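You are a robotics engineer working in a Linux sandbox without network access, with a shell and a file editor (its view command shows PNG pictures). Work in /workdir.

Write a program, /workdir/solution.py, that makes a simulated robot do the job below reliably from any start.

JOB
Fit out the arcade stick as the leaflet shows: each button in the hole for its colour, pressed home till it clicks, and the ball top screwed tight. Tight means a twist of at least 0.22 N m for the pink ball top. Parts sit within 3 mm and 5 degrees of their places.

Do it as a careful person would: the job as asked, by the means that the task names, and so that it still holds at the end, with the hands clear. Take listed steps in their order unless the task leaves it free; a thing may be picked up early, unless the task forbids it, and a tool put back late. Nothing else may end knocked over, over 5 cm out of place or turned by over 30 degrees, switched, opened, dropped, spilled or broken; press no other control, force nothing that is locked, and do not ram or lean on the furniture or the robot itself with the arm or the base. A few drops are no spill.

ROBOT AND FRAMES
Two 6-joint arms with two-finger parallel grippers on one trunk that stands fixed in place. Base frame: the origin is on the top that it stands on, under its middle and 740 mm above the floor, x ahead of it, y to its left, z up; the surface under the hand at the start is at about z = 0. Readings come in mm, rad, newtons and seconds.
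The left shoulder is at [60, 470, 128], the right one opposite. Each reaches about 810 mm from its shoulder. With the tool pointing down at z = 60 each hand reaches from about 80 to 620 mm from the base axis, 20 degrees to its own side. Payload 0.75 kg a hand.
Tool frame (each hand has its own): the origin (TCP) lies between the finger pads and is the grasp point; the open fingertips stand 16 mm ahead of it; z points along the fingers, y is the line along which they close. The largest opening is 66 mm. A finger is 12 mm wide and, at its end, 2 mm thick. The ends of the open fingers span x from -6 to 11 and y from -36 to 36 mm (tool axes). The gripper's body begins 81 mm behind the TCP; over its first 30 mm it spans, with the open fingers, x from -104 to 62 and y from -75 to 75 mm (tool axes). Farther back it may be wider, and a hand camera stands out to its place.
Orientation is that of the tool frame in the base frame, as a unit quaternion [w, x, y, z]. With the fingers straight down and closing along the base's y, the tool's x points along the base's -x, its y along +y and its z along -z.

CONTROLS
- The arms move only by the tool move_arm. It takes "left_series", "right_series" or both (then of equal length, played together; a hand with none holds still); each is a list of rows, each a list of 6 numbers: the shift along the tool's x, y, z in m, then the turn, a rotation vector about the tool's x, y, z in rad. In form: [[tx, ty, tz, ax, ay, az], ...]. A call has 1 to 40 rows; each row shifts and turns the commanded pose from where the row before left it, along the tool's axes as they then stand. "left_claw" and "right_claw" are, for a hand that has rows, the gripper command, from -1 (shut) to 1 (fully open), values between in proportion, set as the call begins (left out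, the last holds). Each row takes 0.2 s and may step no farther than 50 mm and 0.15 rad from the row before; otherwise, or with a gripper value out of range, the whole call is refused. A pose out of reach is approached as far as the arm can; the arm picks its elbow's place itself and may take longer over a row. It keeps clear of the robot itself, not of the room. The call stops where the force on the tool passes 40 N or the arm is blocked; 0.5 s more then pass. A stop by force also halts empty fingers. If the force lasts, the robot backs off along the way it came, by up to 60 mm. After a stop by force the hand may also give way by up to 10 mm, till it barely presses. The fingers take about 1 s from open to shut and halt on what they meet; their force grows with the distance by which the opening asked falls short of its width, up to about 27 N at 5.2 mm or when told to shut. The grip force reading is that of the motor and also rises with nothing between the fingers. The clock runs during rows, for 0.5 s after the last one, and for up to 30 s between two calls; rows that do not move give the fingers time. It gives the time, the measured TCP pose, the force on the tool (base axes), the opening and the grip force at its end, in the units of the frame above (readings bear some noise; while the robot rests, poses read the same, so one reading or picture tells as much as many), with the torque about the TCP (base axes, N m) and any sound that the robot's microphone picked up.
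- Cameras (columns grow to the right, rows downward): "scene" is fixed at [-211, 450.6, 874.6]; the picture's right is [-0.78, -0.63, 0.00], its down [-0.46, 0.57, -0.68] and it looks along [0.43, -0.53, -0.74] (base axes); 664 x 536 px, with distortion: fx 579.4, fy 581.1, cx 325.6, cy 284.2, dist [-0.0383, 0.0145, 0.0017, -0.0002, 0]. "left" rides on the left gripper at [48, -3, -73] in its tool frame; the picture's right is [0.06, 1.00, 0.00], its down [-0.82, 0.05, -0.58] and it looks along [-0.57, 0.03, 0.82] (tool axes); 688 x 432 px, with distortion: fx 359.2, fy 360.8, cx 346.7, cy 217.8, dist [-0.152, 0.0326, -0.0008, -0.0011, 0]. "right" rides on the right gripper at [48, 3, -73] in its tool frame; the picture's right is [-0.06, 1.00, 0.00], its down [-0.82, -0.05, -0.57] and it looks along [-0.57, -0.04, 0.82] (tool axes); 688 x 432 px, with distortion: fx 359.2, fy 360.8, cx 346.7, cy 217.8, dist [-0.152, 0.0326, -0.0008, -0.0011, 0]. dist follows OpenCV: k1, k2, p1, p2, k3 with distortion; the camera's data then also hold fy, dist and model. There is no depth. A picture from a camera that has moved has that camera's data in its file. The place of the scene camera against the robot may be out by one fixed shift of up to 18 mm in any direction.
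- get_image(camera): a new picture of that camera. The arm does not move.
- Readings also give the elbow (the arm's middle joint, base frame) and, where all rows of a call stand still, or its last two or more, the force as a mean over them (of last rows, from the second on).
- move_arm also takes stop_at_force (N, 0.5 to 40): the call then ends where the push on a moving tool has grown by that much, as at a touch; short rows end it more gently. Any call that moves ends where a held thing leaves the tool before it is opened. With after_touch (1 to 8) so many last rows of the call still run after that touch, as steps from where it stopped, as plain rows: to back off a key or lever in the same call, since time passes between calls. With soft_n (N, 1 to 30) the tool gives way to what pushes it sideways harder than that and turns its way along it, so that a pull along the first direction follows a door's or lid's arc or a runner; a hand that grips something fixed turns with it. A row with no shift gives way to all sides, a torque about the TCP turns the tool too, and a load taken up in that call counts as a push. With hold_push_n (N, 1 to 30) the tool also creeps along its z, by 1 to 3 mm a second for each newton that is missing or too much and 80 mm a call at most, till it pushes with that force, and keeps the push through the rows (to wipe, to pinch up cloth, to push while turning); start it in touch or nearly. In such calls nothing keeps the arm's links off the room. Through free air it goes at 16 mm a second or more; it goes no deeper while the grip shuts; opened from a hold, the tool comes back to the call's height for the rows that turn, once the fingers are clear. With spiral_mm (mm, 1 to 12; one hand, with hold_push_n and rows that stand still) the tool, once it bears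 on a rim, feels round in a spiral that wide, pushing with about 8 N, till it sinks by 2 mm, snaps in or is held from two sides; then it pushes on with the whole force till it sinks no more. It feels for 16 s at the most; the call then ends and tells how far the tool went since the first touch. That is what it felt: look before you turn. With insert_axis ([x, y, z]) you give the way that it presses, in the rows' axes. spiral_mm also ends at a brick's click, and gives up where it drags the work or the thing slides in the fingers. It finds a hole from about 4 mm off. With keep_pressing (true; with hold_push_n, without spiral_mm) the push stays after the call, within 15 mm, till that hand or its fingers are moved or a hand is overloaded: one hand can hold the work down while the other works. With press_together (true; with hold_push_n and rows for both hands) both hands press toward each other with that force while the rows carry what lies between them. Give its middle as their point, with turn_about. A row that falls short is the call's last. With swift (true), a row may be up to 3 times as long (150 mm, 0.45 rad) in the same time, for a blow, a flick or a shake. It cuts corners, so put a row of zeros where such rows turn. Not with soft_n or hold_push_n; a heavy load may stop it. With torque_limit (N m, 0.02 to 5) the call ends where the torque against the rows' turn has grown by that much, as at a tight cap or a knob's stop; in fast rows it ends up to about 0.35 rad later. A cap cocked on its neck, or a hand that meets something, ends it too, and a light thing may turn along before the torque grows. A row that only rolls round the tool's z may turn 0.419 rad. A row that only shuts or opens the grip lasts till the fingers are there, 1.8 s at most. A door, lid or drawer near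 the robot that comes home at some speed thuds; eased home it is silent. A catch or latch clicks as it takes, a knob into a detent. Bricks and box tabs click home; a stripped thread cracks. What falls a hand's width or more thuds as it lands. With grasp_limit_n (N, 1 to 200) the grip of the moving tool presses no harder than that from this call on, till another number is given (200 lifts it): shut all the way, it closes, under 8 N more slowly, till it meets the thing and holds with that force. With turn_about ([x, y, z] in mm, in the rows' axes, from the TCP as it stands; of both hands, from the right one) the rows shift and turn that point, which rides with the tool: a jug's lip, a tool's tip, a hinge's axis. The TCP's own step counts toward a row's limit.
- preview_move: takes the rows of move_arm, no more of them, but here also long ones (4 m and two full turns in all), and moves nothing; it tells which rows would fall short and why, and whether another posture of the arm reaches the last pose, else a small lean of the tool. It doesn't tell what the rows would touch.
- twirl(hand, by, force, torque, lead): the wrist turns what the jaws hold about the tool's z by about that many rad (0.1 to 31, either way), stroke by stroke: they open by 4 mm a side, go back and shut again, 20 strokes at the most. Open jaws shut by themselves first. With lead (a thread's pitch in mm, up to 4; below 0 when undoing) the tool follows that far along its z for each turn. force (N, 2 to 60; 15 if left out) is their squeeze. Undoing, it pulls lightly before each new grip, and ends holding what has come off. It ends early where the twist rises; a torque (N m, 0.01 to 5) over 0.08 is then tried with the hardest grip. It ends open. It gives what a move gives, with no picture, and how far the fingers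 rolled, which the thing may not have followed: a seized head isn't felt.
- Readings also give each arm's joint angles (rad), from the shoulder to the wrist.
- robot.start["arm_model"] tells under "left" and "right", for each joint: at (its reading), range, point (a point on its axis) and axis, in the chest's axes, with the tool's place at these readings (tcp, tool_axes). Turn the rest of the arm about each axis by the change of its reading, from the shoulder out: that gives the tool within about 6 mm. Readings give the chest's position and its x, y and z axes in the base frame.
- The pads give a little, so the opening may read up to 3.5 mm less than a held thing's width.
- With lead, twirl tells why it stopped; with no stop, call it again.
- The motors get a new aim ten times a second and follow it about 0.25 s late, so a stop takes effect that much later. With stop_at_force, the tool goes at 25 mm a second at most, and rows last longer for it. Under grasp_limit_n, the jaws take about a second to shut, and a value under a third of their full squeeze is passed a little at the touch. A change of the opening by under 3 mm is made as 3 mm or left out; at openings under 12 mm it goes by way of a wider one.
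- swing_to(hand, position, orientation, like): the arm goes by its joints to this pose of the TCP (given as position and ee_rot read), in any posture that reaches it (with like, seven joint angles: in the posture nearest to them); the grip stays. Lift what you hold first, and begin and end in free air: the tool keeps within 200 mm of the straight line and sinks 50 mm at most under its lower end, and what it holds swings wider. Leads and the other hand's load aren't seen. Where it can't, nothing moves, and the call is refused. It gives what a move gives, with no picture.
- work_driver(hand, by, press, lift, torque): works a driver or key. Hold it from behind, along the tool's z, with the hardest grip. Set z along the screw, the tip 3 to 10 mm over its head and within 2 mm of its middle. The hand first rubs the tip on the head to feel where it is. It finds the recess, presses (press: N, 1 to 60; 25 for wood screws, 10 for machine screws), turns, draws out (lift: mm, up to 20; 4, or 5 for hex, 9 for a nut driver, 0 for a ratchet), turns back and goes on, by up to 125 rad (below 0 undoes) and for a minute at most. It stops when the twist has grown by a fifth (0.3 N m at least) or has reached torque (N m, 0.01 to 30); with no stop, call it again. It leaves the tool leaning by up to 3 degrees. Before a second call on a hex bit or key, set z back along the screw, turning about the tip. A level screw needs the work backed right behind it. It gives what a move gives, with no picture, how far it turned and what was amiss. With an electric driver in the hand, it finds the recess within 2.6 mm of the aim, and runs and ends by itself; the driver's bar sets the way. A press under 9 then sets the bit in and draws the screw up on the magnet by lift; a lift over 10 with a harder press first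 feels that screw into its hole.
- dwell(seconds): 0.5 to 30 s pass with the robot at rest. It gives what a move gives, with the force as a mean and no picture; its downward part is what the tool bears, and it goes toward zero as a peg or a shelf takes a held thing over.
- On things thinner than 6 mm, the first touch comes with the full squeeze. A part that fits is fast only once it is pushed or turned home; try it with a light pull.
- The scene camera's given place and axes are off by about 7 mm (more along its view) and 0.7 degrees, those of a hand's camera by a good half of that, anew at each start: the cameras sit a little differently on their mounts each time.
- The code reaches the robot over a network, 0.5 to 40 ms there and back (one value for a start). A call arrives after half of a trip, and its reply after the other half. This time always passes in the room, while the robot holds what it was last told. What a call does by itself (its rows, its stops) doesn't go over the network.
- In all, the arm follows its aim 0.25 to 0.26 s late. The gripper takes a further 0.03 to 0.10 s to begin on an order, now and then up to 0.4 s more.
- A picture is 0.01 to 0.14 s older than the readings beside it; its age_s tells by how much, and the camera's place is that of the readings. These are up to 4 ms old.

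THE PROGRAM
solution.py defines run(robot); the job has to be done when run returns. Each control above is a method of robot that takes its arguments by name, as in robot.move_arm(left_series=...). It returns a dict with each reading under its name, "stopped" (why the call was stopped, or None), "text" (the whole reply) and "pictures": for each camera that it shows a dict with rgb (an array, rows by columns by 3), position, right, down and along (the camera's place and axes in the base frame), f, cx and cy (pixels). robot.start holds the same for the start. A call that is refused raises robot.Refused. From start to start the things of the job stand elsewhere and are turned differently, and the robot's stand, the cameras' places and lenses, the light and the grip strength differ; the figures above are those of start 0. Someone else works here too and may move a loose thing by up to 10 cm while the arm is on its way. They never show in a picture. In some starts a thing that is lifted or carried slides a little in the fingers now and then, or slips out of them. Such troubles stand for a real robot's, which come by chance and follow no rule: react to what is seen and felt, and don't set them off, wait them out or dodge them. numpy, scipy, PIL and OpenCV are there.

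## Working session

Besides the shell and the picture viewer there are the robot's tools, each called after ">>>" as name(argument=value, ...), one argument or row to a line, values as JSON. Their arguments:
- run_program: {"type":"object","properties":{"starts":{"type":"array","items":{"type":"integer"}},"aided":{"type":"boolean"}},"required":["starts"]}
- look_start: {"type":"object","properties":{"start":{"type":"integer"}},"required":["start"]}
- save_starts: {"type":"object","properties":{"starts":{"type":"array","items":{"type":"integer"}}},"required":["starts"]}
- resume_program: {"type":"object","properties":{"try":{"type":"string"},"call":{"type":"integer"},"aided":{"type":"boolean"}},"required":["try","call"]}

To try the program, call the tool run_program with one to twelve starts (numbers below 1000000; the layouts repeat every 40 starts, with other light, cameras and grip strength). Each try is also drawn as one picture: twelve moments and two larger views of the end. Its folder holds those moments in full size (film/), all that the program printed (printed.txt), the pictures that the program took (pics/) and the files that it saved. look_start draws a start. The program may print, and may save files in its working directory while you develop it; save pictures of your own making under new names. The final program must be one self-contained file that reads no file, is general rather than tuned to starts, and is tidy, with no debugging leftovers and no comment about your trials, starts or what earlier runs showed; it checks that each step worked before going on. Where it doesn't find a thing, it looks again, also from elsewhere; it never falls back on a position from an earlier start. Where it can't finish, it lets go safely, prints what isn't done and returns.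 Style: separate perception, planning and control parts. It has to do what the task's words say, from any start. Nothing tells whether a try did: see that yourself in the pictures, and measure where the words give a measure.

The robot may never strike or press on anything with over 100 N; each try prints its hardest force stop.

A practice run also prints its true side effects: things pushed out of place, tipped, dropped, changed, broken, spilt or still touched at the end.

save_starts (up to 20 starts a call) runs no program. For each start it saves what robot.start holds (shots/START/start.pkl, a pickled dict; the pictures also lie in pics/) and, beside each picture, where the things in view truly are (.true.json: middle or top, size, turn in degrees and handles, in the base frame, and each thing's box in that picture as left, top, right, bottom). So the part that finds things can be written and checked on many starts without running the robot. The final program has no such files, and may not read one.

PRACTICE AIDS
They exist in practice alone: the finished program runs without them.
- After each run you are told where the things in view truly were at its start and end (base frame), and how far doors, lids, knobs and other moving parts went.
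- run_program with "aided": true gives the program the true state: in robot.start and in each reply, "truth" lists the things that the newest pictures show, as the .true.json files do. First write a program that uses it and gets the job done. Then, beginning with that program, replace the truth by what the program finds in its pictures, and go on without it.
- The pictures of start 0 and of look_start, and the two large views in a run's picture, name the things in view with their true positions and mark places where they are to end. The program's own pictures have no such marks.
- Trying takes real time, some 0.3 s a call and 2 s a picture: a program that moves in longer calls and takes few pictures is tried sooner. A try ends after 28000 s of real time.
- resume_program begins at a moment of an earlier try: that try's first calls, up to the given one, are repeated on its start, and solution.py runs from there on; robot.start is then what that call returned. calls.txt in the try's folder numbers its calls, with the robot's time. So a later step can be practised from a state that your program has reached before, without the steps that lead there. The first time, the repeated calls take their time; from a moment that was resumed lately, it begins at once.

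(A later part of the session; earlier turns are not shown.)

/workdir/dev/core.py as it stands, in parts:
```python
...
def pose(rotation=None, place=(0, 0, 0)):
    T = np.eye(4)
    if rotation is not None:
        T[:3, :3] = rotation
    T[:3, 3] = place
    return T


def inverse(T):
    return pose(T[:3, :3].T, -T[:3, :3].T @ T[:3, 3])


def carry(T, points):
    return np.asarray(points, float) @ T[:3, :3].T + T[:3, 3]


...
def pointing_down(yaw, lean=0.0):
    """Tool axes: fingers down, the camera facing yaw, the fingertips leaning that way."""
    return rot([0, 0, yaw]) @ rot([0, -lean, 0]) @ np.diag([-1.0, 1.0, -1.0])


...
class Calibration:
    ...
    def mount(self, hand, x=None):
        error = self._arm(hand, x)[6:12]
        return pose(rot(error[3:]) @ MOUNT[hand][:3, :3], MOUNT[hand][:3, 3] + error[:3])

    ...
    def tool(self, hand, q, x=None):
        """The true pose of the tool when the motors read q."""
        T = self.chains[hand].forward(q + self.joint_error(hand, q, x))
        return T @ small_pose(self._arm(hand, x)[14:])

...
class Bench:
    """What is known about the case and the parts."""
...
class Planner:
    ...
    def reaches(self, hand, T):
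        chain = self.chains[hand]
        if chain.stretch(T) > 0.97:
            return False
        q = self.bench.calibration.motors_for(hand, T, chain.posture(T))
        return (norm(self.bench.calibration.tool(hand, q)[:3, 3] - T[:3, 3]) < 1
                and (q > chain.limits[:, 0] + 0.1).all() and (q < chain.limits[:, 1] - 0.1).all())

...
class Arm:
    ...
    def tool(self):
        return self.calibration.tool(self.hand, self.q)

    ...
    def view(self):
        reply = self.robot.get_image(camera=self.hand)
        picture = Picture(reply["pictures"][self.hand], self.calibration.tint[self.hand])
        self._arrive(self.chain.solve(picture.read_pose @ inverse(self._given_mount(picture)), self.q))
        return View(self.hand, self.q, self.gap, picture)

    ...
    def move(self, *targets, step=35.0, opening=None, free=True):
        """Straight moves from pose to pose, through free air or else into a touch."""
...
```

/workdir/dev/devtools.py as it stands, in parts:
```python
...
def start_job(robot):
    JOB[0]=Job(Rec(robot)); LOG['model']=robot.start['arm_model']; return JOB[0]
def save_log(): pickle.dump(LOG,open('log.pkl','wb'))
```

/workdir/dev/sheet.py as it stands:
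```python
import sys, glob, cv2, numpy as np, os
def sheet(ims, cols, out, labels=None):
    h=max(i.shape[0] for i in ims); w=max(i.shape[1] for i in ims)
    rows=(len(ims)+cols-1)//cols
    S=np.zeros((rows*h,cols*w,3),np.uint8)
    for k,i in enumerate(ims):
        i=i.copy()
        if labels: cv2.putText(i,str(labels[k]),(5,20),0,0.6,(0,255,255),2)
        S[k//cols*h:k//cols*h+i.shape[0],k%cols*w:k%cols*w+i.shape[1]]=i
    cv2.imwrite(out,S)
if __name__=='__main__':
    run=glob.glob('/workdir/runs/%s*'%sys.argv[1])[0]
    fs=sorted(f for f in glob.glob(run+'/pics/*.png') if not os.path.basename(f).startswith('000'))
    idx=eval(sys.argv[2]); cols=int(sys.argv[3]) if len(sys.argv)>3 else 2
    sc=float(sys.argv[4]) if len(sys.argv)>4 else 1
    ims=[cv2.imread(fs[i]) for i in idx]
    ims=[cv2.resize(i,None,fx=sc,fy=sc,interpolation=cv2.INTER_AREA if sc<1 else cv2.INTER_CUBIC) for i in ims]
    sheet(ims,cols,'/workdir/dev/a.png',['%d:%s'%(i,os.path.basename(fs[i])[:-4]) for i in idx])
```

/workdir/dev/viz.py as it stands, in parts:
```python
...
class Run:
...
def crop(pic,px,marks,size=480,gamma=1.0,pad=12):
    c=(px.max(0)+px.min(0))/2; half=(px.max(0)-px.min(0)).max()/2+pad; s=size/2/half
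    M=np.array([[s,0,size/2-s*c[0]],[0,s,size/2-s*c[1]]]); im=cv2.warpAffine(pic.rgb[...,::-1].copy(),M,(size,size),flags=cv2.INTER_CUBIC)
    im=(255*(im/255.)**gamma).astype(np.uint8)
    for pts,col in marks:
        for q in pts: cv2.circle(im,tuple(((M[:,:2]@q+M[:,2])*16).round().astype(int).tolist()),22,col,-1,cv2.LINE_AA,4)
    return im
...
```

```bash
cd /workdir && cat dev/src/h_arm.py; python3 dev/sm.py 031
```

```text
# =====================================================================================
# Control
# =====================================================================================

COMPLIANCE = np.array([1.0, 1.0, 1.0, 4.0, 4.0, 4.0])  # of the joints, against one another


class Trouble(Exception):
    """A step did not work as planned."""


class Stopped(Trouble):
    """An arm met something."""


class CaseMoved(Trouble):
    """The case was found somewhere else."""


class Missing(Trouble):
    """A part is nowhere to be found."""


class Friction:
    """A Kalman filter for the lead that each joint's command needs: a bias, plus or minus a dead band.

    The robot does not tell its commanded pose, so the error in the tally that is kept of it is learned too.
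    """

    TALLY, BIAS, SAG, BAND = slice(0, 6), slice(6, 12), slice(12, 14), slice(14, 20)
    SPREAD = np.r_[np.zeros(6), 0.002, 0.006, 0.005, 0.002, 0.004, 0.002, 0.004, 0.004, [0.3] * 6]

    def __init__(self, chain):
        self.chain = chain
        self.x = np.r_[np.zeros(14), 0.8, 0.95, 0.9, 0.6, 0.6, 0.7]
        self.covariance = np.diag(self.SPREAD ** 2)

    def _model(self, q, direction):
        """The usual bias of each joint, and how the lead follows from x."""
        reach = norm((self.chain.wrist(self.chain.forward(q)) - self.chain.shoulder)[:2])
        H = np.zeros((6, len(self.x)))
        H[:, self.BIAS] = np.eye(6)
        H[1:3, self.SAG] = np.eye(2) * (reach - 450) / 200
        H[:, self.BAND] = np.diag(direction * np.array([3.5, 0.046 * reach, 7.2, 3.0, 6.0, 4.5]) / 1000)
        return np.array([0, -0.026 * reach - 2, -2.7, 0, 0, 0]) / 1000, H

    @staticmethod
    def _at(place):
        """Takes a shift and a turn about the base's origin to a shift and a turn about a place."""
        return np.block([[np.eye(3), np.cross(np.eye(3), place).T], [np.zeros((3, 3)), np.eye(3)]])

    def lead(self, q, direction):
        usual, H = self._model(q, direction)
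        return usual + H @ self.x

    def doubt_tally(self, place, shift, turn):
        back = np.linalg.inv(self._at(place))
        self.covariance[self.TALLY, :] = self.covariance[:, self.TALLY] = 0
        self.covariance[self.TALLY, self.TALLY] = back @ np.diag([shift] * 3 + [turn] * 3) ** 2 @ back.T

    def learn(self, q, direction, lead, travel):
        """Take in the lead with which the joints that have a direction came to rest in free air.

        Returns the correction to the commanded pose, as a pose in the base frame.
        """
        self.covariance[self.BIAS, self.BIAS] += np.eye(6) * (0.0004 + 0.0015 * min(travel, 1.0)) ** 2
        surprise, H, used = lead - self.lead(q, direction), self._model(q, direction)[1], direction != 0
        H[:, self.TALLY] = -np.linalg.solve(self.chain.jacobian(q), self._at(self.chain.forward(q)[:3, 3]))
        H, surprise, noise = H[used], surprise[used], 0.0028 ** 2 * np.eye(used.sum())
        oddness = surprise @ np.linalg.solve(H @ self.covariance @ H.T + noise, surprise) / 40
        if oddness > 1.5: note("SURPRISE", surprise, oddness) #DEV
        noise *= max(1.0, oddness)
        gain = self.covariance @ H.T @ np.linalg.inv(H @ self.covariance @ H.T + noise)
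        self.x += gain @ surprise
        self.covariance -= gain @ H @ self.covariance
        self.x[self.BAND] = np.clip(self.x[self.BAND], 0.2, 2.0)
        correction, self.x[self.TALLY] = small_pose(self.x[self.TALLY]), 0
        return correction


class Arm:
    """Moves one arm to true poses, making up for the dead band that friction gives each joint."""

    def __init__(self, robot, hand, calibration):
        self.robot, self.hand, self.calibration = robot, hand, calibration
        self.chain = calibration.chains[hand]
        self.friction = Friction(self.chain)
        self.reply, self.clicks = robot.start, 0
        self.q, self.mount_errors = self._joints(), []
        self._given_mount(Picture(robot.start["pictures"][hand]))
        self.lose_track()

    # ---- readings

    @property
    def _read_pose(self):
        w, x, y, z = self.reply[self.hand + "_ee_rot"]
        return pose(Rotation.from_quat([x, y, z, w]).as_matrix(), self.reply[self.hand + "_position"])

    def _joints(self):
        return self.chain.solve(self._read_pose, np.array(self.reply[self.hand + "_joint angles"])[self.chain.used])

    def _given_mount(self, picture):
        """Where the pictures' data put the camera on the tool. With it they tell the tool's pose with less noise."""
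        self.mount_errors.append(six(inverse(self._read_pose @ MOUNT[self.hand]) @ picture.read_pose))
        return MOUNT[self.hand] @ small_pose(np.median(self.mount_errors[-15:], axis=0))

    def _arrive(self, q):
        self.calibration.moved(self.hand, 250 * norm(q - self.q))
        self.q = q

    def take(self, reply):
        self.reply = reply
        self.clicks += len(re.findall(r"snap|click", " ".join(re.findall(r"heard:.*", reply["text"]))))
        self._arrive(self._joints())
        return reply

    def lose_track(self):
        """After a call in which the robot moved the command by itself."""
        self.command = self.chain.forward(self.q)
        self.friction.doubt_tally(self.command[:3, 3], 6.0, 0.015)

    @property
    def tool(self):
        return self.calibration.tool(self.hand, self.q)

    @property
    def gap(self):
        return self.reply[self.hand + "_finger_gap"]

    @property
    def force(self):
        return np.array(self.reply[self.hand + "_contact_force"])

    @property
    def twist(self):
        """The torque with which the hand turns something clockwise from above."""
        return self.reply[self.hand + "_ft_torque"][2]

    def view(self):
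        reply = self.robot.get_image(camera=self.hand)
        picture = Picture(reply["pictures"][self.hand], self.calibration.tint[self.hand])
        self._arrive(self.chain.solve(picture.read_pose @ inverse(self._given_mount(picture)), self.q))
        return View(self.hand, self.q, self.gap, picture)

    # ---- motion

    def _path(self, start, target, step):
        """Motor angles along a straight line to the target pose, easing off towards its end."""
        here = self.calibration.tool(self.hand, start)
        end = self.calibration.motors_for(self.hand, target, self.chain.posture(target))
        turn = max(norm(rotvec(here[:3, :3].T @ target[:3, :3])), np.abs(end - start).max() / 1.5)
        length = max(norm(target[:3, 3] - here[:3, 3]), turn * 320, 0.1)
        left = [0.0]
        while left[-1] < length:
            left.append(left[-1] + min(step, 1.5 + 0.8 * left[-1]))
        path = []
        for share in 1 - np.array(left[-2::-1]) / left[-1]:
            q = start + share * (end - start)
            place = here[:3, 3] + share * (target[:3, 3] - here[:3, 3])
            axes = self.calibration.tool(self.hand, q)[:3, :3]
            path.append(self.calibration.motors_for(self.hand, pose(axes, place), q))
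        return path

    def _commands(self, path):
        """Joint commands that drag the joints along the path, the way each joint goes last, and from where."""
        commands, direction, last, turned_at = [], np.zeros(6), self.q.copy(), self.q.copy()
        resting = self.chain.solve(self.command, self.q) - self.q
        resting = np.clip(resting, self.friction.lead(self.q, -0.7), self.friction.lead(self.q, 0.7))
        for q in path:
            moving = (np.abs(q - last) > 0.0015) | ((q - last) * direction > 0)
            turned_at = np.where(moving & (np.sign(q - last) != direction), last, turned_at)
            direction = np.where(moving, np.sign(q - last), direction)
            last = np.where(moving, q, last)
            commands.append(last + np.where(direction == 0, resting, self.friction.lead(q, direction)))
        return commands, direction, turned_at

    def _rows(self, goal):
        """Rows that take the command to a goal. They are rounded as the robot rounds them."""
        rows = []
        while True:
            step = six(inverse(self.command) @ goal)
            parts = max(1, np.ceil(norm(step[:3]) / 48), np.ceil(norm(step[3:]) / 0.145))
            row = np.round(step / parts / [1000, 1000, 1000, 1, 1, 1], 4)
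            self.command = self.command @ small_pose(row * [1000, 1000, 1000, 1, 1, 1])
            rows.append(row.tolist())
            if parts == 1:
                return rows

    def _send(self, rows, opening):
        claw = {}
        if opening is not None:
            claw[self.hand + "_claw"] = float(np.clip(2 * opening / FULL_OPENING - 1, -1, 1))
        for first in range(0, len(rows), 40):
            reply = self.take(self.robot.move_arm(**{self.hand + "_series": rows[first:first + 40]}, **claw))
            if reply["stopped"]:
                self.lose_track()
                raise Stopped("the %s arm was stopped: %s" % (self.hand, reply["stopped"]))
            if "out of reach" in reply["text"]:
                self.lose_track()
                raise Trouble("the %s arm cannot get there" % self.hand)

    def _play(self, commands, opening=None):
        allowed = np.clip(commands, *(self.chain.limits + [0.1, -0.1]).T)
        self._send([row for q in allowed for row in self._rows(self.chain.forward(q))], opening)

    def move(self, *targets, step=35.0, opening=None, free=True):
        """Straight moves from pose to pose, through free air or else into a touch."""
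        path = [self.q]
        for target in targets:
            path += self._path(path[-1], target, step)
        commands, direction, turned_at = self._commands(path[1:])
        self._play(commands, opening)
        if norm(self.tool[:3, 3] - targets[-1][:3, 3]) > 30:
            self.lose_track()
            raise Trouble("the %s arm did not arrive" % self.hand)
        if free:
            self._learn(direction * ((self.q - turned_at) * direction > 0.002), commands[-1], norm(self.q - path[0]))

    def _learn(self, direction, command, travel):
        self.command = self.friction.learn(self.q, direction, command - self.q, travel) @ self.command

    def approach(self, target):
        """Back off and come down slowly, each joint always from the same side: so the error repeats and is learned."""
        goal = self.calibration.motors_for(self.hand, target, self.q)
        descent = goal - self.calibration.motors_for(self.hand, shifted(target, 8 * UP), goal)
        sideways = self.chain.jacobian(goal)[:3]
        usual = np.array([1, 1, 1, -np.sign(sideways[:, 0] @ sideways[:, 3]), 1, 1])
        way = np.where(np.abs(descent) > 0.002, np.sign(descent), usual)
        run_up, lead = way * np.maximum(np.abs(descent), 0.012), self.friction.lead(goal, way)
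        self._play([goal - run_up + self.friction.lead(goal, -way)] * 2
                   + list(np.linspace(goal - run_up, goal, 6)[1:] + lead))
        self._learn(way, goal + lead, 0.2)

    def twist_down(self, centre, drops, twists, search):
        """Sink by these steps while twisting about an upright line, so that friction cannot jam a fit.

        Each step comes with a radius in which the waist and the wrist feel about.
        """
        start, path = self.tool, [self.q]
        for drop, twist in zip(np.cumsum([*drops, 0, 0]), twists):
            T = pose(rot(twist * UP), centre - drop * UP) @ shifted(start, -centre)
            path.append(self.calibration.motors_for(self.hand, T, path[-1]))
        path, levers = np.array(path[1:]), np.linalg.norm(self.chain.jacobian(self.q)[:3], axis=0)
        for joint, pace in ((0, 0.9), (4, 1.25)):
            path[:-2, joint] += search * np.sin(pace * np.arange(len(drops))) / levers[joint]
        self._play(self._commands(path)[0])

    def relax(self, target):
        """Aim at a pose close by from the middle of each dead band, so that no joint creeps away from it."""
        goal = self.calibration.motors_for(self.hand, target, self.q)
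        self._play([goal + self.friction.lead(goal, np.zeros(6))])

    @property
    def roll(self):
        return self.q[5] * self.chain.sense

    def roll_to(self, roll, pace=0.41, **limits):
        """Turn the wrist alone, clockwise from above as roll grows. Returns why it was stopped, or None."""
        count = int(abs(roll - self.roll) / pace) + 1
        step = round((roll - self.roll) / count, 4)
        self.command = self.command @ pose(rot(count * step * UP))
        reply = self.take(self.robot.move_arm(**{self.hand + "_series": [[0, 0, 0, 0, 0, step]] * count}, **limits))
        if reply["stopped"]:
            self.lose_track()
        return reply["stopped"]

    def shove(self, target, beyond):
        """Aim lower than a pose at which the tool bears on something, so that it presses there."""
        goal = self.calibration.motors_for(self.hand, target, self.q)
        down = (self.calibration.motors_for(self.hand, shifted(target, -UP), goal) - goal)
        lever = -self.chain.jacobian(goal)[2]
        give = lever * COMPLIANCE / (lever ** 2 @ COMPLIANCE)
        end = goal + beyond * give + self.friction.lead(goal, np.sign(down) * (np.abs(down) > 3e-4))
        self._play(np.linspace(self.chain.solve(self.command, self.q), end, 5)[1:])

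    def grip(self, opening):
        self._send([[0] * 6], opening)


== 031_start140
[278 513s] carried in hand [ 6.92 0.13 22.96] [-19.12 -0.35] q 0.91 gap 11.5 <shaft sleeve None right >
[421 762s] tighten ..3 0.4 0.42] [ 0.09 -0.19 0.2 ] 32.9 26.8 <ball top None right 0.0 >
Done 
== 031_start141
[301 539s] carried in hand [ 8.81 -0.11 22.63] [-18.04 0.55] q 0.93 gap 12.0 <shaft sleeve None left 2>
[330 590s] sunk [-0.98 0.66 -1.73] tilt 0.9 in hand [ 3.58 0.05 15.22] [-19.84 -0.18] q 0.96 (106, 109) [ 7.7 -10.2 2.2] <dust washer None left 20>
[354 640s] carried in hand [-0.26 0.1 17.53] [ 0.42 -0.18] q 0.93 gap 31.9 <ball top None right 0.0 >
[439 770s] tighten ..2 0.37 0.36] [-0.12 0.05 0.08] 33.3 26.2 <ball top None right 0.0 >
Done 
== 031_start147
[75 144s] carried in hand [ 6.39 -0.17 31.41] [-13.82 0.78] q 0.83 gap 25.8 <small white button 2 lef>
[89 165s] press 17 [-0.28 0.5 0.36] [ 4.4 -5.2 17.8] 1 <small white button 2 lef>
[284 510s] carried in hand [ 4.48 -0.04 11.86] [-7.52 2.59] q 0.79 gap 36.8 <dust washer None left 10>
[298 532s] sunk [-0.44 0.06 -0.44] tilt 0.8 in hand [ 4.88 0.01 11.86] [-11.05 0.38] q 0.78 (175, 177) [ 2. -8.3 -0.2] <dust washer None left 10>
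[303 542s] sunk [ 0.58 1.66 -1.73] tilt 1.4 in hand [ 5.34 -0.17 10.9 ] [-12.14 0.66] q 0.88 (166, 167) [ 1.2 -10.8 0.6] <dust washer None left 10>
[309 553s] sunk [-0.41 -0.73 -2.57] tilt 0.9 in hand [ 5.14 0.09 11.59] [-11.44 0.81] q 0.91 (169, 172) [ 2.9 -12.2 1.2] <dust washer None left 10>
[413 724s] tighten ..1 0.39 0.4 ] [ 0.14 -0.11 0.05] 33.0 33.3 <ball top None right 0.0 >
Done 
== 031_start152
[62 124s] carried in hand [ 6.1 0.01 31.6 ] [-13.42 0.27] q 0.82 gap 26.0 <small orange button 1 ri>
Trouble: the shaft sleeve is not where it was 
[413 726s] tighten ..2 0.37 0.38] [-0.38 0.12 0.03] 32.9 30.7 <ball top None right 0.0 >
Done 
== 031_start153
[144 274s] hover yellow button [ 296.5 -349.8 4. ] q0.96 moved [ 79.81 -57.95 -0.25] <yellow button 4 right 0.>
[420 738s] tighten ..3 0.37 0.41] [-0.42 -0.44 0.12] 32.9 25.9 <ball top None left 0.0 N>
Done 
== 031_start154
[167 295s] sunk [-0.03 -0.4 -1.67] tilt 0.2 in hand [ 6.33 -0.09 30.86] [-10.47 0.14] q 0.98 (127, 132) [ 3.4 5.5 -0.5] <blue button 6 right 10.0>
[169 298s] sunk [ 0.7 -0.36 -1.06] tilt 1.0 in hand [ 6.73 -0.13 30.75] [-11.36 0.19] q 0.95 (115, 122) [3.2 7.5 3.3] <blue button 6 right 10.0>
[264 460s] sunk [ 0.72 0.71 -0.9 ] tilt 1.6 in hand [ 6.15 -0.12 29.96] [-11.87 0.3 ] q 0.87 (76, 90) [5.2 9.4 2.4] <green button 10 right 10>
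[305 536s] fitted shaft sleeve q 0.74 colour 1.00 (([-0.01, 0.76, 0.99]), (0.2)) <shaft sleeve None right >
[439 767s] tighten ..1 0.36 0.41] [-0.11 -0.4 0.25] 33.3 25.4 <ball top None right 0.0 >
Done 
== 031_start155
[74 143s] sunk [ 0.19 -0.23 -1.24] tilt 0.4 in hand [ 9.83 0.25 30.94] [-19.18 -0.52] q 0.98 (124, 126) [ 5.7 -7.1 0.8] <small white button 2 lef>
[304 541s] sunk [-0.91 -3.09 -0.83] tilt 0.5 in hand [-0.25 -0.01 22.05] [-0.19 0.01] q 0.93 (208, 208) [-1.6 0.6 9.7] <ball top None left 0.0 N>
[383 659s] tighten ..2 0.36 0.36] [-0.11 0.27 0.24] 33.2 25.3 <ball top None left 0.0 N>
Done 
== 031_start156
[124 235s] hover yellow button [ 293.3 -399.7 4.5] q0.99 moved [ 71.08 -72.88 -0.19] <yellow button 4 right 0.>
[282 509s] sunk [ 0.87 0.61 -1.28] tilt 0.0 in hand [ 9.11 -0.15 25.13] [-18.73 0.56] q 0.86 (210, 214) [ 1.9 -9.2 1.1] <shaft sleeve None left 2>
[304 550s] sunk [-0.2 0.05 -1.05] tilt 0.7 in hand [ 3.38 0.03 14.35] [-18.99 0.52] q 0.94 (174, 177) [ 1.6 -2.9 -0.6] <dust washer None left 20>
[309 559s] sunk [ 0.64 -0.32 -1. ] tilt 0.7 in hand [ 3.57 0.01 14.28] [-20.09 0.63] q 0.91 (173, 176) [ 2.4 -7.7 -0.1] <dust washer None left 20>
[314 568s] sunk [-0.04 0.4 -0.96] tilt 0.4 in hand [ 3.75 0.04 14.27] [-20.48 0.84] q 0.93 (173, 176) [ 2.6 -7.5 -1.6] <dust washer None left 20>
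[319 577s] sunk [-0.55 0.98 -0.9 ] tilt 0.5 in hand [ 3.95 0.02 14.19] [-20.24 0.64] q 0.96 (184, 187) [ 1.5 -0.9 -1.2] <dust washer None left 20>
Trouble: the dust washer does not go in 
[457 810s] tighten ..2 0.27 0.31] [ 0.5 -0.15 0.05] 33.2 21.8 <ball top None right 0.0 >
Done 
== 031_start157
[29 66s] case [213.93 -57.32 -0.03] (0.4148627817630768, True, (419.79861576323475)) (313, 320) <small white button 0 lef>
[88 161s] press 17 [-0.63 0.41 -0.6 ] [-2.7 5.2 14.6] 1 <small white button 2 lef>
[270 481s] carried in hand [ 5.99 -0.12 18.73] [ 6.64 -0.15] q 0.82 gap 11.5 <shaft sleeve None left 0>
[279 498s] sunk [0.81 0.99 2.58] tilt 12.8 in hand [ 6.99 -0.04 23.22] [-7.58 -0.05] q 0.80 (246, 247) [-1.3 11.8 7.5] <shaft sleeve None left 0>
[307 550s] sunk [ 0. -0.88 -0.22] tilt 5.6 in hand [ 4.46 0.02 12.41] [-5.56 0.36] q 0.84 (214, 216) [-0.6 5.3 6.5] <dust washer None left 0.>
[333 597s] sunk [-0.01 -0.09 -1.87] tilt 0.7 in hand [ 1.67 0.06 21.78] [-0.15 -0.05] q 1.00 (102, 105) [ 1. -3.7 0.1] <ball top None left 0.0 N>
Trouble: the ball top does not come tight 
Trouble: the ball top does not come tight 
Trouble: the ball top does not come tight 
Trouble: the ball top does not come tight 
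Trouble: the ball top does not come tight 
Trouble: the ball top does not come tight 
Trouble: the ball top does not come tight 
Trouble: the ball top does not come tight 
Trouble: the ball top does not come tight 
Trouble: the ball top does not come tight 
Trouble: the ball top does not come tight 
Trouble: the ball top does not come tight 
Not done, as the ball top does not come tight: ball top. 
== 031_start158
[73 142s] sunk [ 0.03 -0.33 -2.03] tilt 1.9 in hand [ 6.91 0.37 31.55] [-11.91 -0.94] q 0.95 (63, 63) [-1.1 0.8 -2.8] <small white button 2 lef>
[252 455s] carried in hand [ 3.9 1.7 23.93] [-3.68 -4.03] q 0.79 gap 11.5 <shaft sleeve None left 0>
[263 480s] carried in hand [ 4.69 0.03 23.39] [4.52 0.35] q 0.82 gap 11.5 <shaft sleeve None right >
[401 713s] tighten ..3 0.35 0.39] [ 0.25 -0.16 -0.17] 33.0 33.0 <ball top None right 0.0 >
Done 
```

```bash
cd /workdir && cat dev/viz.py | head -80; ls runs/031_start157 runs/031_start157/film; sed -n 1,12p runs/031_start157/printed.txt; grep -n "ROUTE ball" -A40 runs/031_start157/printed.txt | head -70
```

```text
import sys,pickle,glob; sys.path.insert(0,'/workdir/dev')
from core import *
from sheet import sheet
np.set_printoptions(precision=2,suppress=True,linewidth=190)
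K={k.name:k for k in KINDS}
class Run:
    def __init__(s,run):
        s.dir=glob.glob('/workdir/runs/%s*'%run)[0]; s.L=pickle.load(open(s.dir+'/log.pkl','rb')); s.calls=s.L['calls']; s.tints={}
        s.chains={h:Chain(s.L['model'][h],np.array([0,0,128.])) for h in HANDS}; s.views={v['call']:v for v in s.L['views']}
        files=[f for f in sorted(glob.glob(s.dir+'/pics/*.png'),key=lambda f:int(f.split('/')[-1].split('_')[0])) if '/000_' not in f]
        shots=[n for n,c in enumerate(s.calls,1) if c[0]=='get_image']; s.file=dict(zip(shots[::-1],files[::-1]))
    def rgb(s,n): return cv2.imread(s.file[n])[...,::-1].copy()
    def at(s,n):
        """bench and view as they were just before picture n was used"""
        v=s.views[n]; b=Bench(s.chains); b.calibration.x=v['x'].copy(); b.calibration.covariance=v['P'].copy()
        b.seated={k:K[m] for k,m in v['seated'].items()}; b.stack=[K[m] for m in v['stack']]; b.loose=[Part(K[m],T.copy()) for m,T in v['loose']]
        if v['held']: b.held[v['hand']]=Part(K[v['held'][0]],v['held'][1].copy())
        data=dict(f=v['f'][0],fy=v['f'][1],cx=v['c'][0],cy=v['c'][1],dist=v['dist'],right=[1,0,0],down=[0,1,0],along=[0,0,1],position=[0,0,0])
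        if 'tint' not in v:
            if v['hand'] not in s.tints: s.tints[v['hand']]=finger_tint(Picture(dict(data,rgb=cv2.imread('/workdir/shots/%s/pics/000_%s.png'%(s.dir.split('start')[1],v['hand']))[...,::-1].copy())),66,inverse(b.calibration.mount(v['hand'])))
            v['tint']=s.tints[v['hand']]
        pic=Picture(dict(data,rgb=s.rgb(n)),v['tint'])
        return b,View(v['hand'],v['q'],v['gap'],pic)
    def show(s,ns,cols=3,crop=(0,688,0,432,0.7)):
        sheet([cv2.resize(s.rgb(n)[crop[2]:crop[3],crop[0]:crop[1],::-1],None,fx=crop[4],fy=crop[4],interpolation=cv2.INTER_CUBIC if crop[4]>=1 else cv2.INTER_AREA) for n in ns],cols,'/workdir/dev/a.png',[str(n) for n in ns])
def crop(pic,px,marks,size=480,gamma=1.0,pad=12):
    c=(px.max(0)+px.min(0))/2; half=(px.max(0)-px.min(0)).max()/2+pad; s=size/2/half
    M=np.array([[s,0,size/2-s*c[0]],[0,s,size/2-s*c[1]]]); im=cv2.warpAffine(pic.rgb[...,::-1].copy(),M,(size,size),flags=cv2.INTER_CUBIC)
    im=(255*(im/255.)**gamma).astype(np.uint8)
    for pts,col in marks:
        for q in pts: cv2.circle(im,tuple(((M[:,:2]@q+M[:,2])*16).round().astype(int).tolist()),22,col,-1,cv2.LINE_AA,4)
    return im
def overlay(pic,shape,T,hidden=None,reach=2,**k):
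    px=pic.project(carry(T,contour(shape,inverse(T)[:3,3])[0])); m=[(px,(0,255,255))]
    if hidden is not None: m.append((part_edges(pic,shape,hidden,T,reach).pixels,(255,0,255)))
    return crop(pic,px,m,**k)
if __name__=='__main__':
    a=sys.argv; Run(a[1]).show(list(eval(a[2])),int(a[3]) if len(a)>3 else 3,*([eval(a[4])] if len(a)>4 else []))
runs/031_start157:
calls.txt
film
film.png
log.pkl
pics
printed.txt
solution.py

runs/031_start157/film:
00_0s.png
01_59s.png
02_113s.png
03_231s.png
04_361s.png
05_566s.png
06_774s.png
07_951s.png
08_1171s.png
09_1596s.png
10_1963s.png
11_2246s.png
[2 5s] case [274.58 -48.56  -0.02] (0.5333025455474854, True, np.float64(1.008563410839518)) (351, 351)
[4 10s] cal (423, 423)
[6 15s] cal (420, 421)
[8 19s] survey right [ 330.  -352.5  210. ] [yellow button [ 299.9 -452.5    4. ] q0.98, red button [ 312.1 -366.1   -0.4] q0.98, blue button [ 370.5 -300.3    2.3] q0.93, green button [ 372.7 -375.3    2.8] q0.89, green button [ 295.4 -302.2    1.5] q0.88]
[10 22s] survey right [ 190.  -352.5  210. ] [yellow button [ 300.3 -452.7    2.9] q0.97, green button [ 373.7 -375.6    1.7] q0.96, red button [ 311.7 -366.3    2.6] q0.96, red button [ 224.  -380.3    2. ] q0.94, blue button [ 371.2 -300.5    1.5] q0.94, green button [ 295.8 -302.8    2.1] q0.88, yellow button [ 221.6 -304.7    2. ] q0.86]
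[12 28s] case [276.85 -50.89  -0.02] (0.5822789669036865, True, np.float64(1.4635340286478522)) (461, 479)
[14 33s] cal (443, 443)
[16 38s] cal (398, 410)
[18 44s] survey left [330.  352.5 210. ] [dust washer [317.1 240.2  17.3] q1.00, ball top [301.5 313.8   4.9] q1.00, shaft sleeve [333.3 163.7   1.7] q0.82]
[20 47s] survey left [190.  352.5 210. ] [ball top [301.5 313.7   4.9] q1.00, small orange button [234.3 146.6   7. ] q0.97, small white button [218.7 220.1   6.6] q0.89, dust washer [317.6 239.8  16.5] q0.86, small white button [203.1 293.1   6.2] q0.77]
[20 47s] ROUTE small white button 0 left 0.0 None
[22 53s] hover small white button [218.5 223.4   6. ] q0.89 moved [-0.2   3.25 -0.6 ]
174:[321 571s] ROUTE ball top None left 0.0 None
175-[323 579s] hover ball top [299.5 318.    5.1] q1.00 moved [-0.7   0.37 -0.33]
176-[324 581s] down [-0.85 -0.65  0.11]
177-[325 582s] gripped 33.5
178-[327 588s] carried in hand [ 1.47  0.07 21.98] [-0.15 -0.06] q 0.96 gap 33.5
179-[331 593s] line up [ 0.05 -0.01  1.7 ] tilt 0.4 in hand [ 1.88  0.13 20.85] [-0.15 -0.05] q 0.83 (273, 273)
180-[333 597s] sunk [-0.01 -0.09 -1.87] tilt 0.7 in hand [ 1.67  0.06 21.78] [-0.15 -0.05] q 1.00 (102, 105) [ 1.  -3.7  0.1]
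181-[335 601s] sunk [-0.08 -0.18 -4.04] tilt 0.7 in hand [ 1.57  0.1  21.97] [-0.15 -0.05] q 0.98 (99, 104) [ 0.1 -6.5 -7.5]
182-[338 604s] fitted ball top q 1.00 colour 1.00 (array([-0.1 ,  0.08,  5.72]), np.float64(0.0))
183-[340 605s] fitted ball top q 0.98 colour 1.00 (array([-0.13,  0.07,  5.8 ]), np.float64(0.0))
184-[343 610s] centred [-0.26 -0.59 -2.32] lean 0.0
185-[345 612s] stroke to 2.49 33.5 0.08
186-[348 616s] centred [0.63 0.14 1.43] lean 0.0
187-[350 617s] fitted ball top q 1.00 colour 1.00 (array([-0.09,  0.03,  5.86]), np.float64(0.0))
188-[351 618s] centred [-0.39 -0.04  1.99] lean 0.0
189-[353 620s] stroke to 2.50 33.2 -0.01
190-[356 624s] centred [-0.47 -0.33  2.55] lean 0.0
191-[358 625s] fitted ball top q 1.00 colour 1.00 (array([-0.16,  0.04,  5.76]), np.float64(0.0))
192-[360 628s] centred [ 0.26  0.23 -1.83] lean 0.0
193-[362 630s] stroke to 2.50 33.2 -0.04
194-[364 632s] centred [ 0.18 -0.35 -1.48] lean 0.0
195-[366 632s] fitted ball top q 1.00 colour 1.00 (array([-0.18,  0.07,  5.88]), np.float64(0.0))
196-[367 634s] centred [-0.34 -0.76 -1.62] lean 0.0
197-[369 635s] stroke to 2.49 33.2 -0.04
198-[371 637s] centred [ 0.16 -0.55 -1.55] lean 0.0
199-[373 638s] fitted ball top q 0.99 colour 1.00 (array([-0.19,  0.05,  5.81]), np.float64(0.0))
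200-[374 639s] centred [ 0.38 -0.16 -1.21] lean 0.0
201-[376 641s] stroke to 2.50 33.2 0.02
202-[378 642s] centred [-0.53  0.33 -0.52] lean 0.0
203-[380 643s] fitted ball top q 1.00 colour 1.00 (array([-0.16,  0.07,  5.79]), np.float64(0.0))
204-[381 644s] centred [-0.25  0.01 -0.34] lean 0.0
205-[383 646s] stroke to 2.50 33.2 0.04
206-[385 648s] centred [-0.24 -0.26  3.13] lean 0.0
207-[387 649s] fitted ball top q 1.00 colour 1.00 (array([-0.2 ,  0.07,  5.94]), np.float64(0.0))
208-[389 652s] centred [ 0.71 -0.39 -1.75] lean 0.0
209-[391 654s] stroke to 2.50 33.2 -0.06
210-[393 656s] centred [ 0.52 -0.48 -1.36] lean 0.0
211-[395 656s] fitted ball top q 1.00 colour 1.00 (array([-0.18,  0.03,  5.87]), np.float64(0.0))
212-[396 658s] centred [ 0.28 -0.26 -0.91] lean 0.0
213-[398 659s] stroke to 2.49 33.2 0.02
214-[400 661s] centred [ 0.68 -0.36 -0.72] lean 0.0
```

View /workdir/start0/pics/000_scene.png

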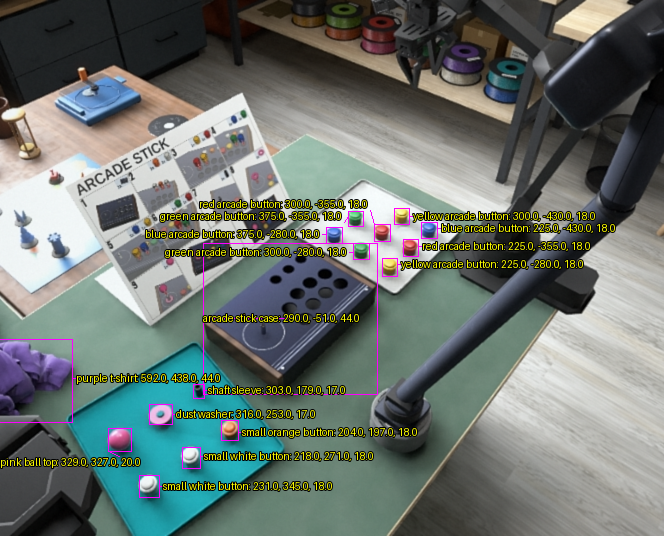

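```bash
cd /workdir && cat > /tmp/m.py <<'E'
import json,numpy as np,cv2,glob
from PIL import Image
d=json.load(open('start0/pics/000_scene.json'))
print({k:v for k,v in d.items()})
P=np.array(d['position']);R=np.array([d['right'],d['down'],d['along']])
def ray(u,v):
    K=np.array([[d['f'],0,d['cx']],[0,d['fy'],d['cy']],[0,0,1]])
    x=cv2.undistortPoints(np.array([[[u,v]]],float),K,np.array(d['dist']))[0,0]
    return R.T@np.r_[x,1]
def onz(u,v,z):
    r=ray(u,v);return P+r*(z-P[2])/r[2]
def ony(u,v,y=0):
    r=ray(u,v);return P+r*(y-P[1])/r[1]
for p in [(371,425),(432,425),(402,455),(400,395)]: print(p,onz(*p,0).round(),onz(*p,40).round())
for p in [(402,412),(410,390),(450,350),(500,300),(600,205),(640,165)]: print(p,ony(*p).round())
im=Image.open('start0/pics/000_scene.png').crop((330,290,530,490)).resize((800,800),Image.BICUBIC);im.save('dev/a.png')
E
python3 /tmp/m.py; grep -n "WORK_AREA\|MAST" dev/src/*.py
```

```text
{'position': [-211.0, 450.6, 874.6], 'right': [-0.7779, -0.6283, 0.0], 'down': [-0.4623, 0.5723, -0.6773], 'along': [0.4256, -0.5269, -0.7357], 'f': 579.4, 'cx': 325.6, 'cy': 284.2, 'fy': 581.1, 'dist': [-0.0383, 0.0145, 0.0017, -0.0002, 0], 'model': 'radial', 'age_s': 0.084}
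(371, 425) [34. 26.  0.] [23. 45. 40.]
(432, 425) [-46. -39.   0.] [-53. -16.  40.]
(402, 455) [-37.  38.   0.] [-45.  57.  40.]
(400, 395) [ 29. -53.   0.] [ 18. -30.  40.]
(402, 412) [-5.  0. 51.]
(410, 390) [-11.   0. 122.]
(450, 350) [-56.   0. 262.]
(500, 300) [-97.   0. 390.]
(600, 205) [-153.    0.  555.]
(640, 165) [-168.    0.  604.]
dev/src/f_bench.py:4:WORK_AREA = (60.0, 465.0, 640.0)
dev/src/f_bench.py:151:        feet = feet[(feet[:, 0] > WORK_AREA[0]) & (feet[:, 0] < WORK_AREA[1]) & (np.abs(feet[:, 1]) < WORK_AREA[2])]
dev/src/g_plan.py:9:MAST = (0.0, 0.0, 45.0, 900.0)  # the robot's own: x, y, radius and height
dev/src/g_plan.py:79:        return np.array([(*T[:2, 3], shape.radius, T[2, 3] + shape.height) for shape, T in things] + [MAST])
dev/src/g_plan.py:86:        room = min(room, (WORK_AREA[1] + 0.6 * points[:, 2] - points[:, 0]).min())
```

View /workdir/dev/a.png

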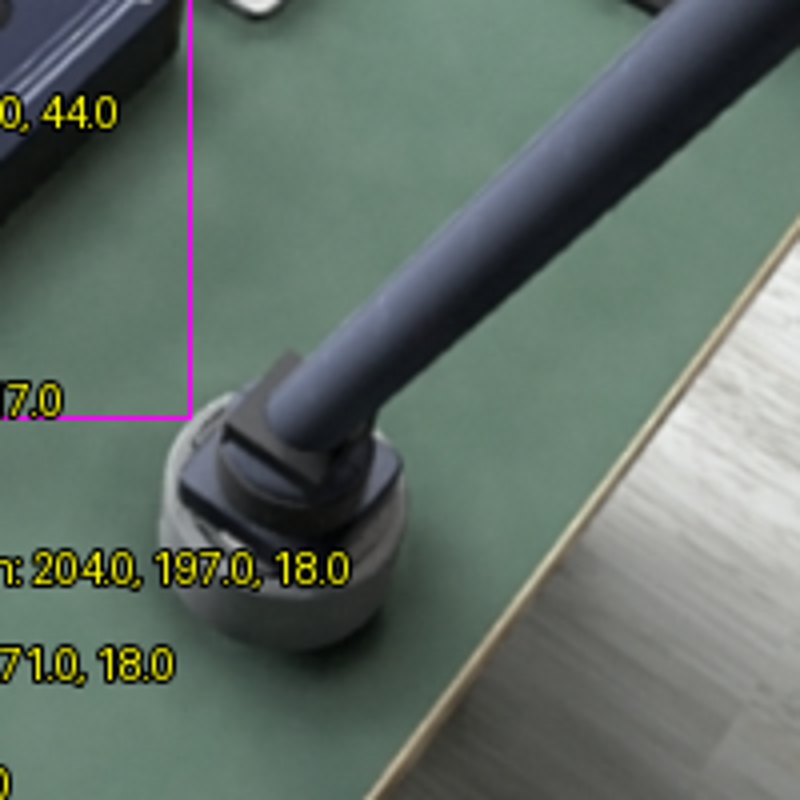

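View /workdir/runs/031_start157/film/06_774s.png

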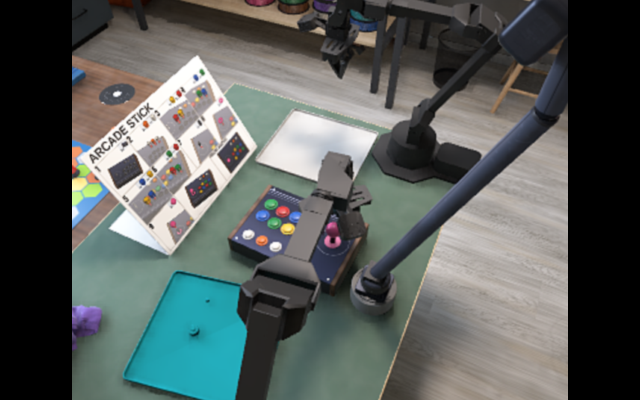

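```bash
cd /workdir && cat > /tmp/m2.py <<'E'
import sys; sys.path.insert(0,'/workdir/dev')
from viz import *
R=Run('031_start157')
# pictures in which the mast at height 150..300 should show
out=[]
for n,v in R.views.items():
    if n not in R.file or n>345: continue
    b=Bench(R.chains); b.calibration.x=v['x'].copy()
    T=b.calibration.tool(v['hand'],v['q'])@b.calibration.mount(v['hand'])
    p=carry(inverse(T),np.array([[-20,0,150.]]))[0]
    if p[2]>20 and abs(p[0]/p[2])<0.95 and abs(p[1]/p[2])<0.6: out.append((n,v['hand'],T[:3,3].round(),(p[:2]/p[2]).round(2)))
for o in out: print(o)
E
python3 /tmp/m2.py; python3 - <<'E'
from PIL import Image
import glob
fs=sorted(glob.glob('/workdir/runs/031_start157/film/*.png'))
print(Image.open(fs[0]).size)
im=Image.new('RGB',(1500,1000))
for i,f in enumerate([fs[k] for k in (0,1,2,3,4,5)]):
    im.paste(Image.open(f).crop((170,0,470,300)).resize((500,500),Image.BICUBIC).point(lambda v:int(255*(v/255)**0.6)),(500*(i%3),500*(i//3)))
im.save('/workdir/dev/a.png')
E
```

```text
(640, 400)
```

View /workdir/dev/a.png

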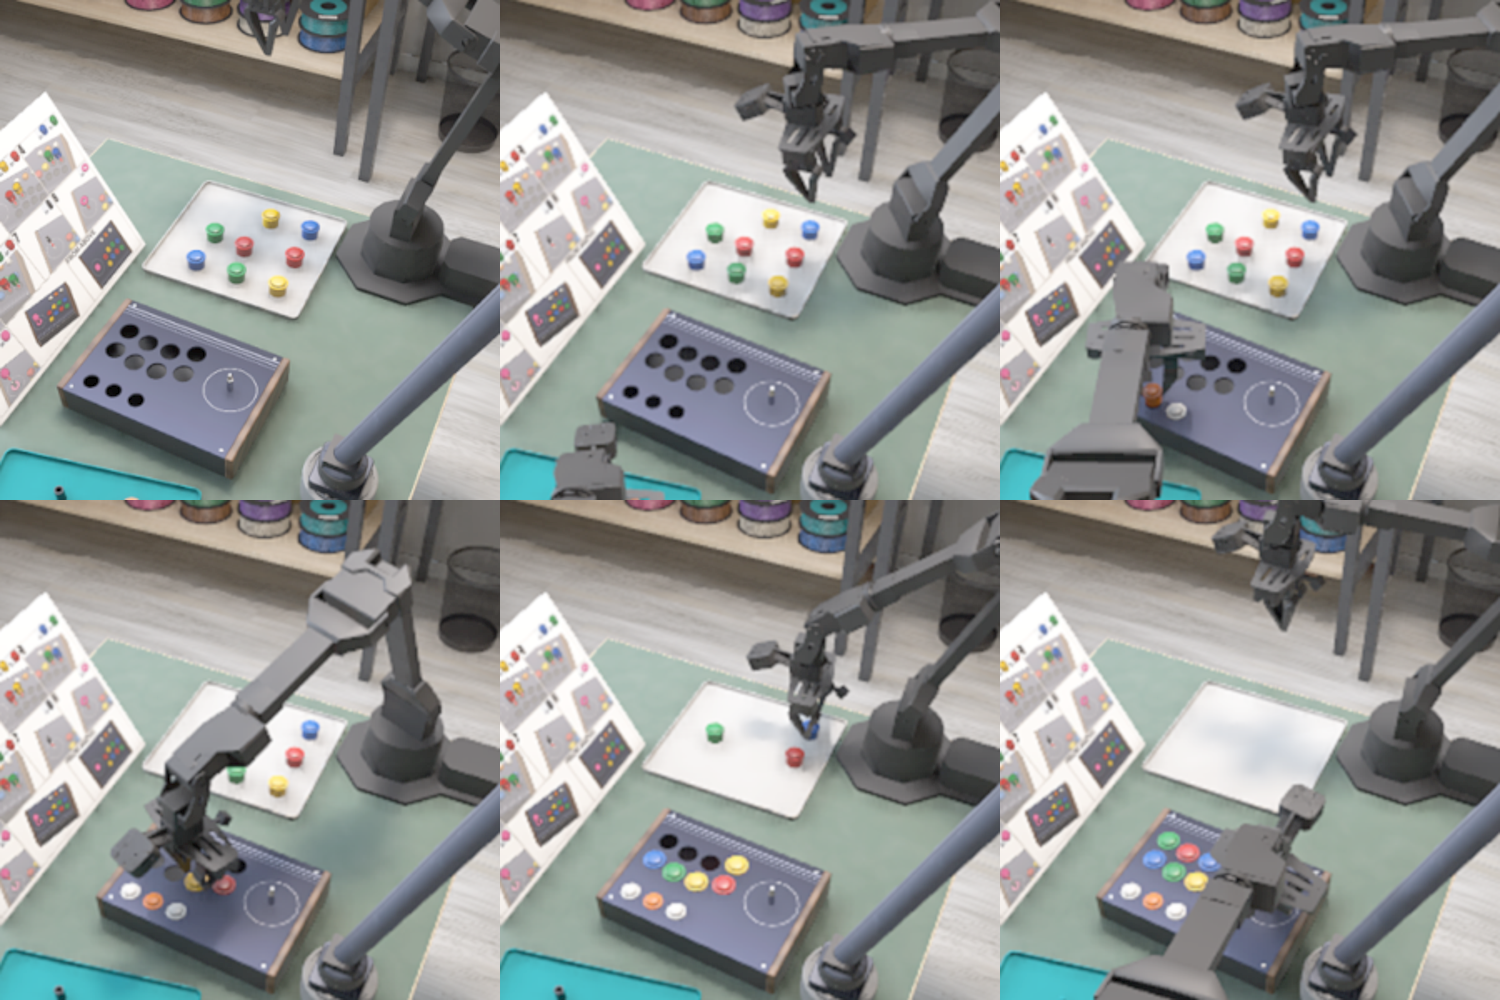

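```bash
cd /workdir && cat dev/e10.py; cat dev/e12.py; cat dev/build.py; sed -n 1,200p dev/src/a_base.py | grep -n "def pointing_down" -A10
```

```text
_run=run
def run(robot):
    try:
        _run(robot); truth(JOB[0])
    except Exception: traceback.print_exc(file=sys.stdout)
    finally: save_log(); print(' '*2100+'.')
def run(robot):
    global BALL_STRETCH
    J=start_job(robot)
    try:
        J.get_bearings()
        foot=carry(J.bench.case,seat_of(BALL_TOP,None)); hand=J.planner.nearest_hand(foot); ch=J.arms[hand].chain
        BALL_STRETCH=ch.stretch(grasp_pose(BALL,foot,pointing_down(ch.outward(foot),np.radians(6))))
        for step in LEAFLET[11:]: print(J.persist(4,J.fit,*step))
        J.withdraw(); truth(J,'ball')
    except Exception: traceback.print_exc(file=sys.stdout)
    finally: save_log(); print(' '*2100+'.')
import sys, glob, re
def core(dev=True):
    fs=sorted(glob.glob('/workdir/dev/src/*.py')); T={f.split('/')[-1][0]:open(f).read() for f in fs}
    s=T.pop('a').replace('#KIT\n',T.pop('b'))+''.join(T[k] for k in sorted(T))
    if not dev: s=''.join(l for l in s.splitlines(True) if '#DEV' not in l)
    return s
if __name__=='__main__':
    a=sys.argv[1:]
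    open('/workdir/dev/core.py','w').write(core())
    if a==['final']: s=core(False).rstrip()+'\n'
    else: s=core()+open('/workdir/dev/devtools.py').read()+''.join(open(f).read() for f in a)
    compile(s,'solution.py','exec'); open('/workdir/solution.py','w').write(s)
101:def pointing_down(yaw, lean=0.0):
102-    """Tool axes: fingers down, the camera facing yaw, the fingertips leaning that way."""
103-    return rot([0, 0, yaw]) @ rot([0, -lean, 0]) @ np.diag([-1.0, 1.0, -1.0])
104-
105-
106-class Chain:
107-    """Kinematics of one arm, in the six joints that move."""
108-
109-    def __init__(self, model, chest):
110-        self.used = [j for j, axis in enumerate(model["axis"]) if any(axis)]
111-        self.home = np.array(model["at"])[self.used]
```

```bash
cd /workdir && cat > dev/e13.py <<'E'
def run(robot):
    J=start_job(robot)
    try:
        for h,s in (('left',1),('right',-1)):
            a=J.arms[h]
            T=pose(pointing_down(-s*1.9,0.75),[110,s*230,290])
            print(J.planner.reaches(h,T))
            a.move(T,opening=66); v=a.view(); C=a.tool@J.bench.calibration.mount(h); print(h,repr(C.round(4)))
            a.move(pose(pointing_down(0),[280,s*430,230]))
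        a=J.arms['left']
        for x in (140,110):
            T=pose(pointing_down(-1.5,0),[x,0,95+60])
            a.move(pose(pointing_down(-1.5,0),[x+40,0,230]),T)
            for sg in (1,-1):
                print(x,sg,a.roll,robot.preview_move(left_series=[[0,0,0.06,0,0,0]]+[[0,0,0,0,0,sg*0.25]]*10)['text'][:700])
    except Exception: traceback.print_exc(file=sys.stdout)
    finally: save_log()
E
python3 dev/build.py dev/e13.py
```

```text
(no output)
```

>>> run_program(
  starts=[0],
)

```text
start 0: the program ran to its end; ended at 31 s after 12 calls; force stops 0; side effects: none; picture: runs/032_start0/film.png
truly, at the start (base frame, mm): arcade stick case middle [290.0, -51.0, 44.0], turned -90.0 degrees; shaft sleeve middle [303.0, 179.0, 17.0], turned -100.0 degrees; dust washer middle [316.0, 253.0, 17.0], turned -100.0 degrees; red arcade button middle [300.0, -355.0, 18.0], turned -90.0 degrees; yellow arcade button middle [225.0, -280.0, 18.0], turned -90.0 degrees; green arcade button middle [375.0, -355.0, 18.0], turned -90.0 degrees; blue arcade button middle [225.0, -430.0, 18.0], turned -90.0 degrees; yellow arcade button middle [300.0, -430.0, 18.0], turned -90.0 degrees; blue arcade button middle [375.0, -280.0, 18.0], turned -90.0 degrees; red arcade button middle [225.0, -355.0, 18.0], turned -90.0 degrees; green arcade button middle [300.0, -280.0, 18.0], turned -90.0 degrees; small white button middle [218.0, 271.0, 18.0], turned -100.0 degrees; small orange button middle [204.0, 197.0, 18.0], turned -100.0 degrees; small white button middle [231.0, 345.0, 18.0], turned -100.0 degrees; pink ball top middle [329.0, 327.0, 20.0], turned -100.0 degrees; purple t-shirt middle [592.0, 438.0, 44.0], its own corners (two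 of the hem, then the upper outer ends) [[498.0, 430.0, 3.0], [602.0, 456.0, 2.0], [511.0, 309.0, 12.0], [523.0, 497.0, 1.0]], the middle of its top edge [702.0, 406.0, 5.0], 12% lying open
truly, at the end (base frame, mm): arcade stick case middle [290.0, -51.0, 44.0], turned -90.0 degrees; red arcade button middle [300.0, -355.0, 18.0], turned -90.0 degrees; yellow arcade button middle [225.0, -280.0, 18.0], turned -90.0 degrees; green arcade button middle [375.0, -355.0, 18.0], turned -90.0 degrees; blue arcade button middle [225.0, -430.0, 18.0], turned -90.0 degrees; yellow arcade button middle [300.0, -430.0, 18.0], turned -90.0 degrees; blue arcade button middle [375.0, -280.0, 18.0], turned -90.0 degrees; red arcade button middle [225.0, -355.0, 18.0], turned -90.0 degrees; green arcade button middle [300.0, -280.0, 18.0], turned -90.0 degrees; small white button middle [218.0, 271.0, 18.0], turned -100.0 degrees; small orange button middle [204.0, 197.0, 18.0], turned -100.0 degrees; pink ball top middle [329.0, 327.0, 20.0], turned -100.0 degrees; white button tray middle [315.0, -360.0, 6.0], turned -90.0 degrees; teal lever tray middle [277.0, 260.0, 11.0], turned -100.0 degrees
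True
left array([[  0.96,  -0.03,  -0.28, 133.74],
       [ -0.28,  -0.22,  -0.93, 312.5 ],
       [ -0.03,   0.97,  -0.22, 309.13],
       [  0.  ,   0.  ,   0.  ,   1.  ]])
True
right array([[  -0.96,   -0.03,   -0.28,  133.99],
       [  -0.28,    0.22,    0.93, -311.82],
       [   0.03,    0.98,   -0.22,  310.28],
       [   0.  ,    0.  ,    0.  ,    1.  ]])
140 1 0.09389805213560419 every row is in reach
140 -1 0.09389805213560419 every row is in reach
110 1 0.03611873683942701 every row is in reach
110 -1 0.03611873683942701 every row is in reach
```

```bash
cd /workdir && ls runs/032_start0/pics; python3 - <<'E'
from PIL import Image
import glob
fs=[f for f in sorted(glob.glob('/workdir/runs/032_start0/pics/*.png')) if '/000_' not in f]
im=Image.new('RGB',(1376,432))
for i,f in enumerate(fs[:2]): im.paste(Image.open(f),(688*i,0))
im.save('/workdir/dev/a.png')
E
```

```text
000_left.json
000_left.png
000_right.json
000_right.png
000_scene.json
000_scene.png
003_left.json
003_left.png
008_right.json
008_right.png
```

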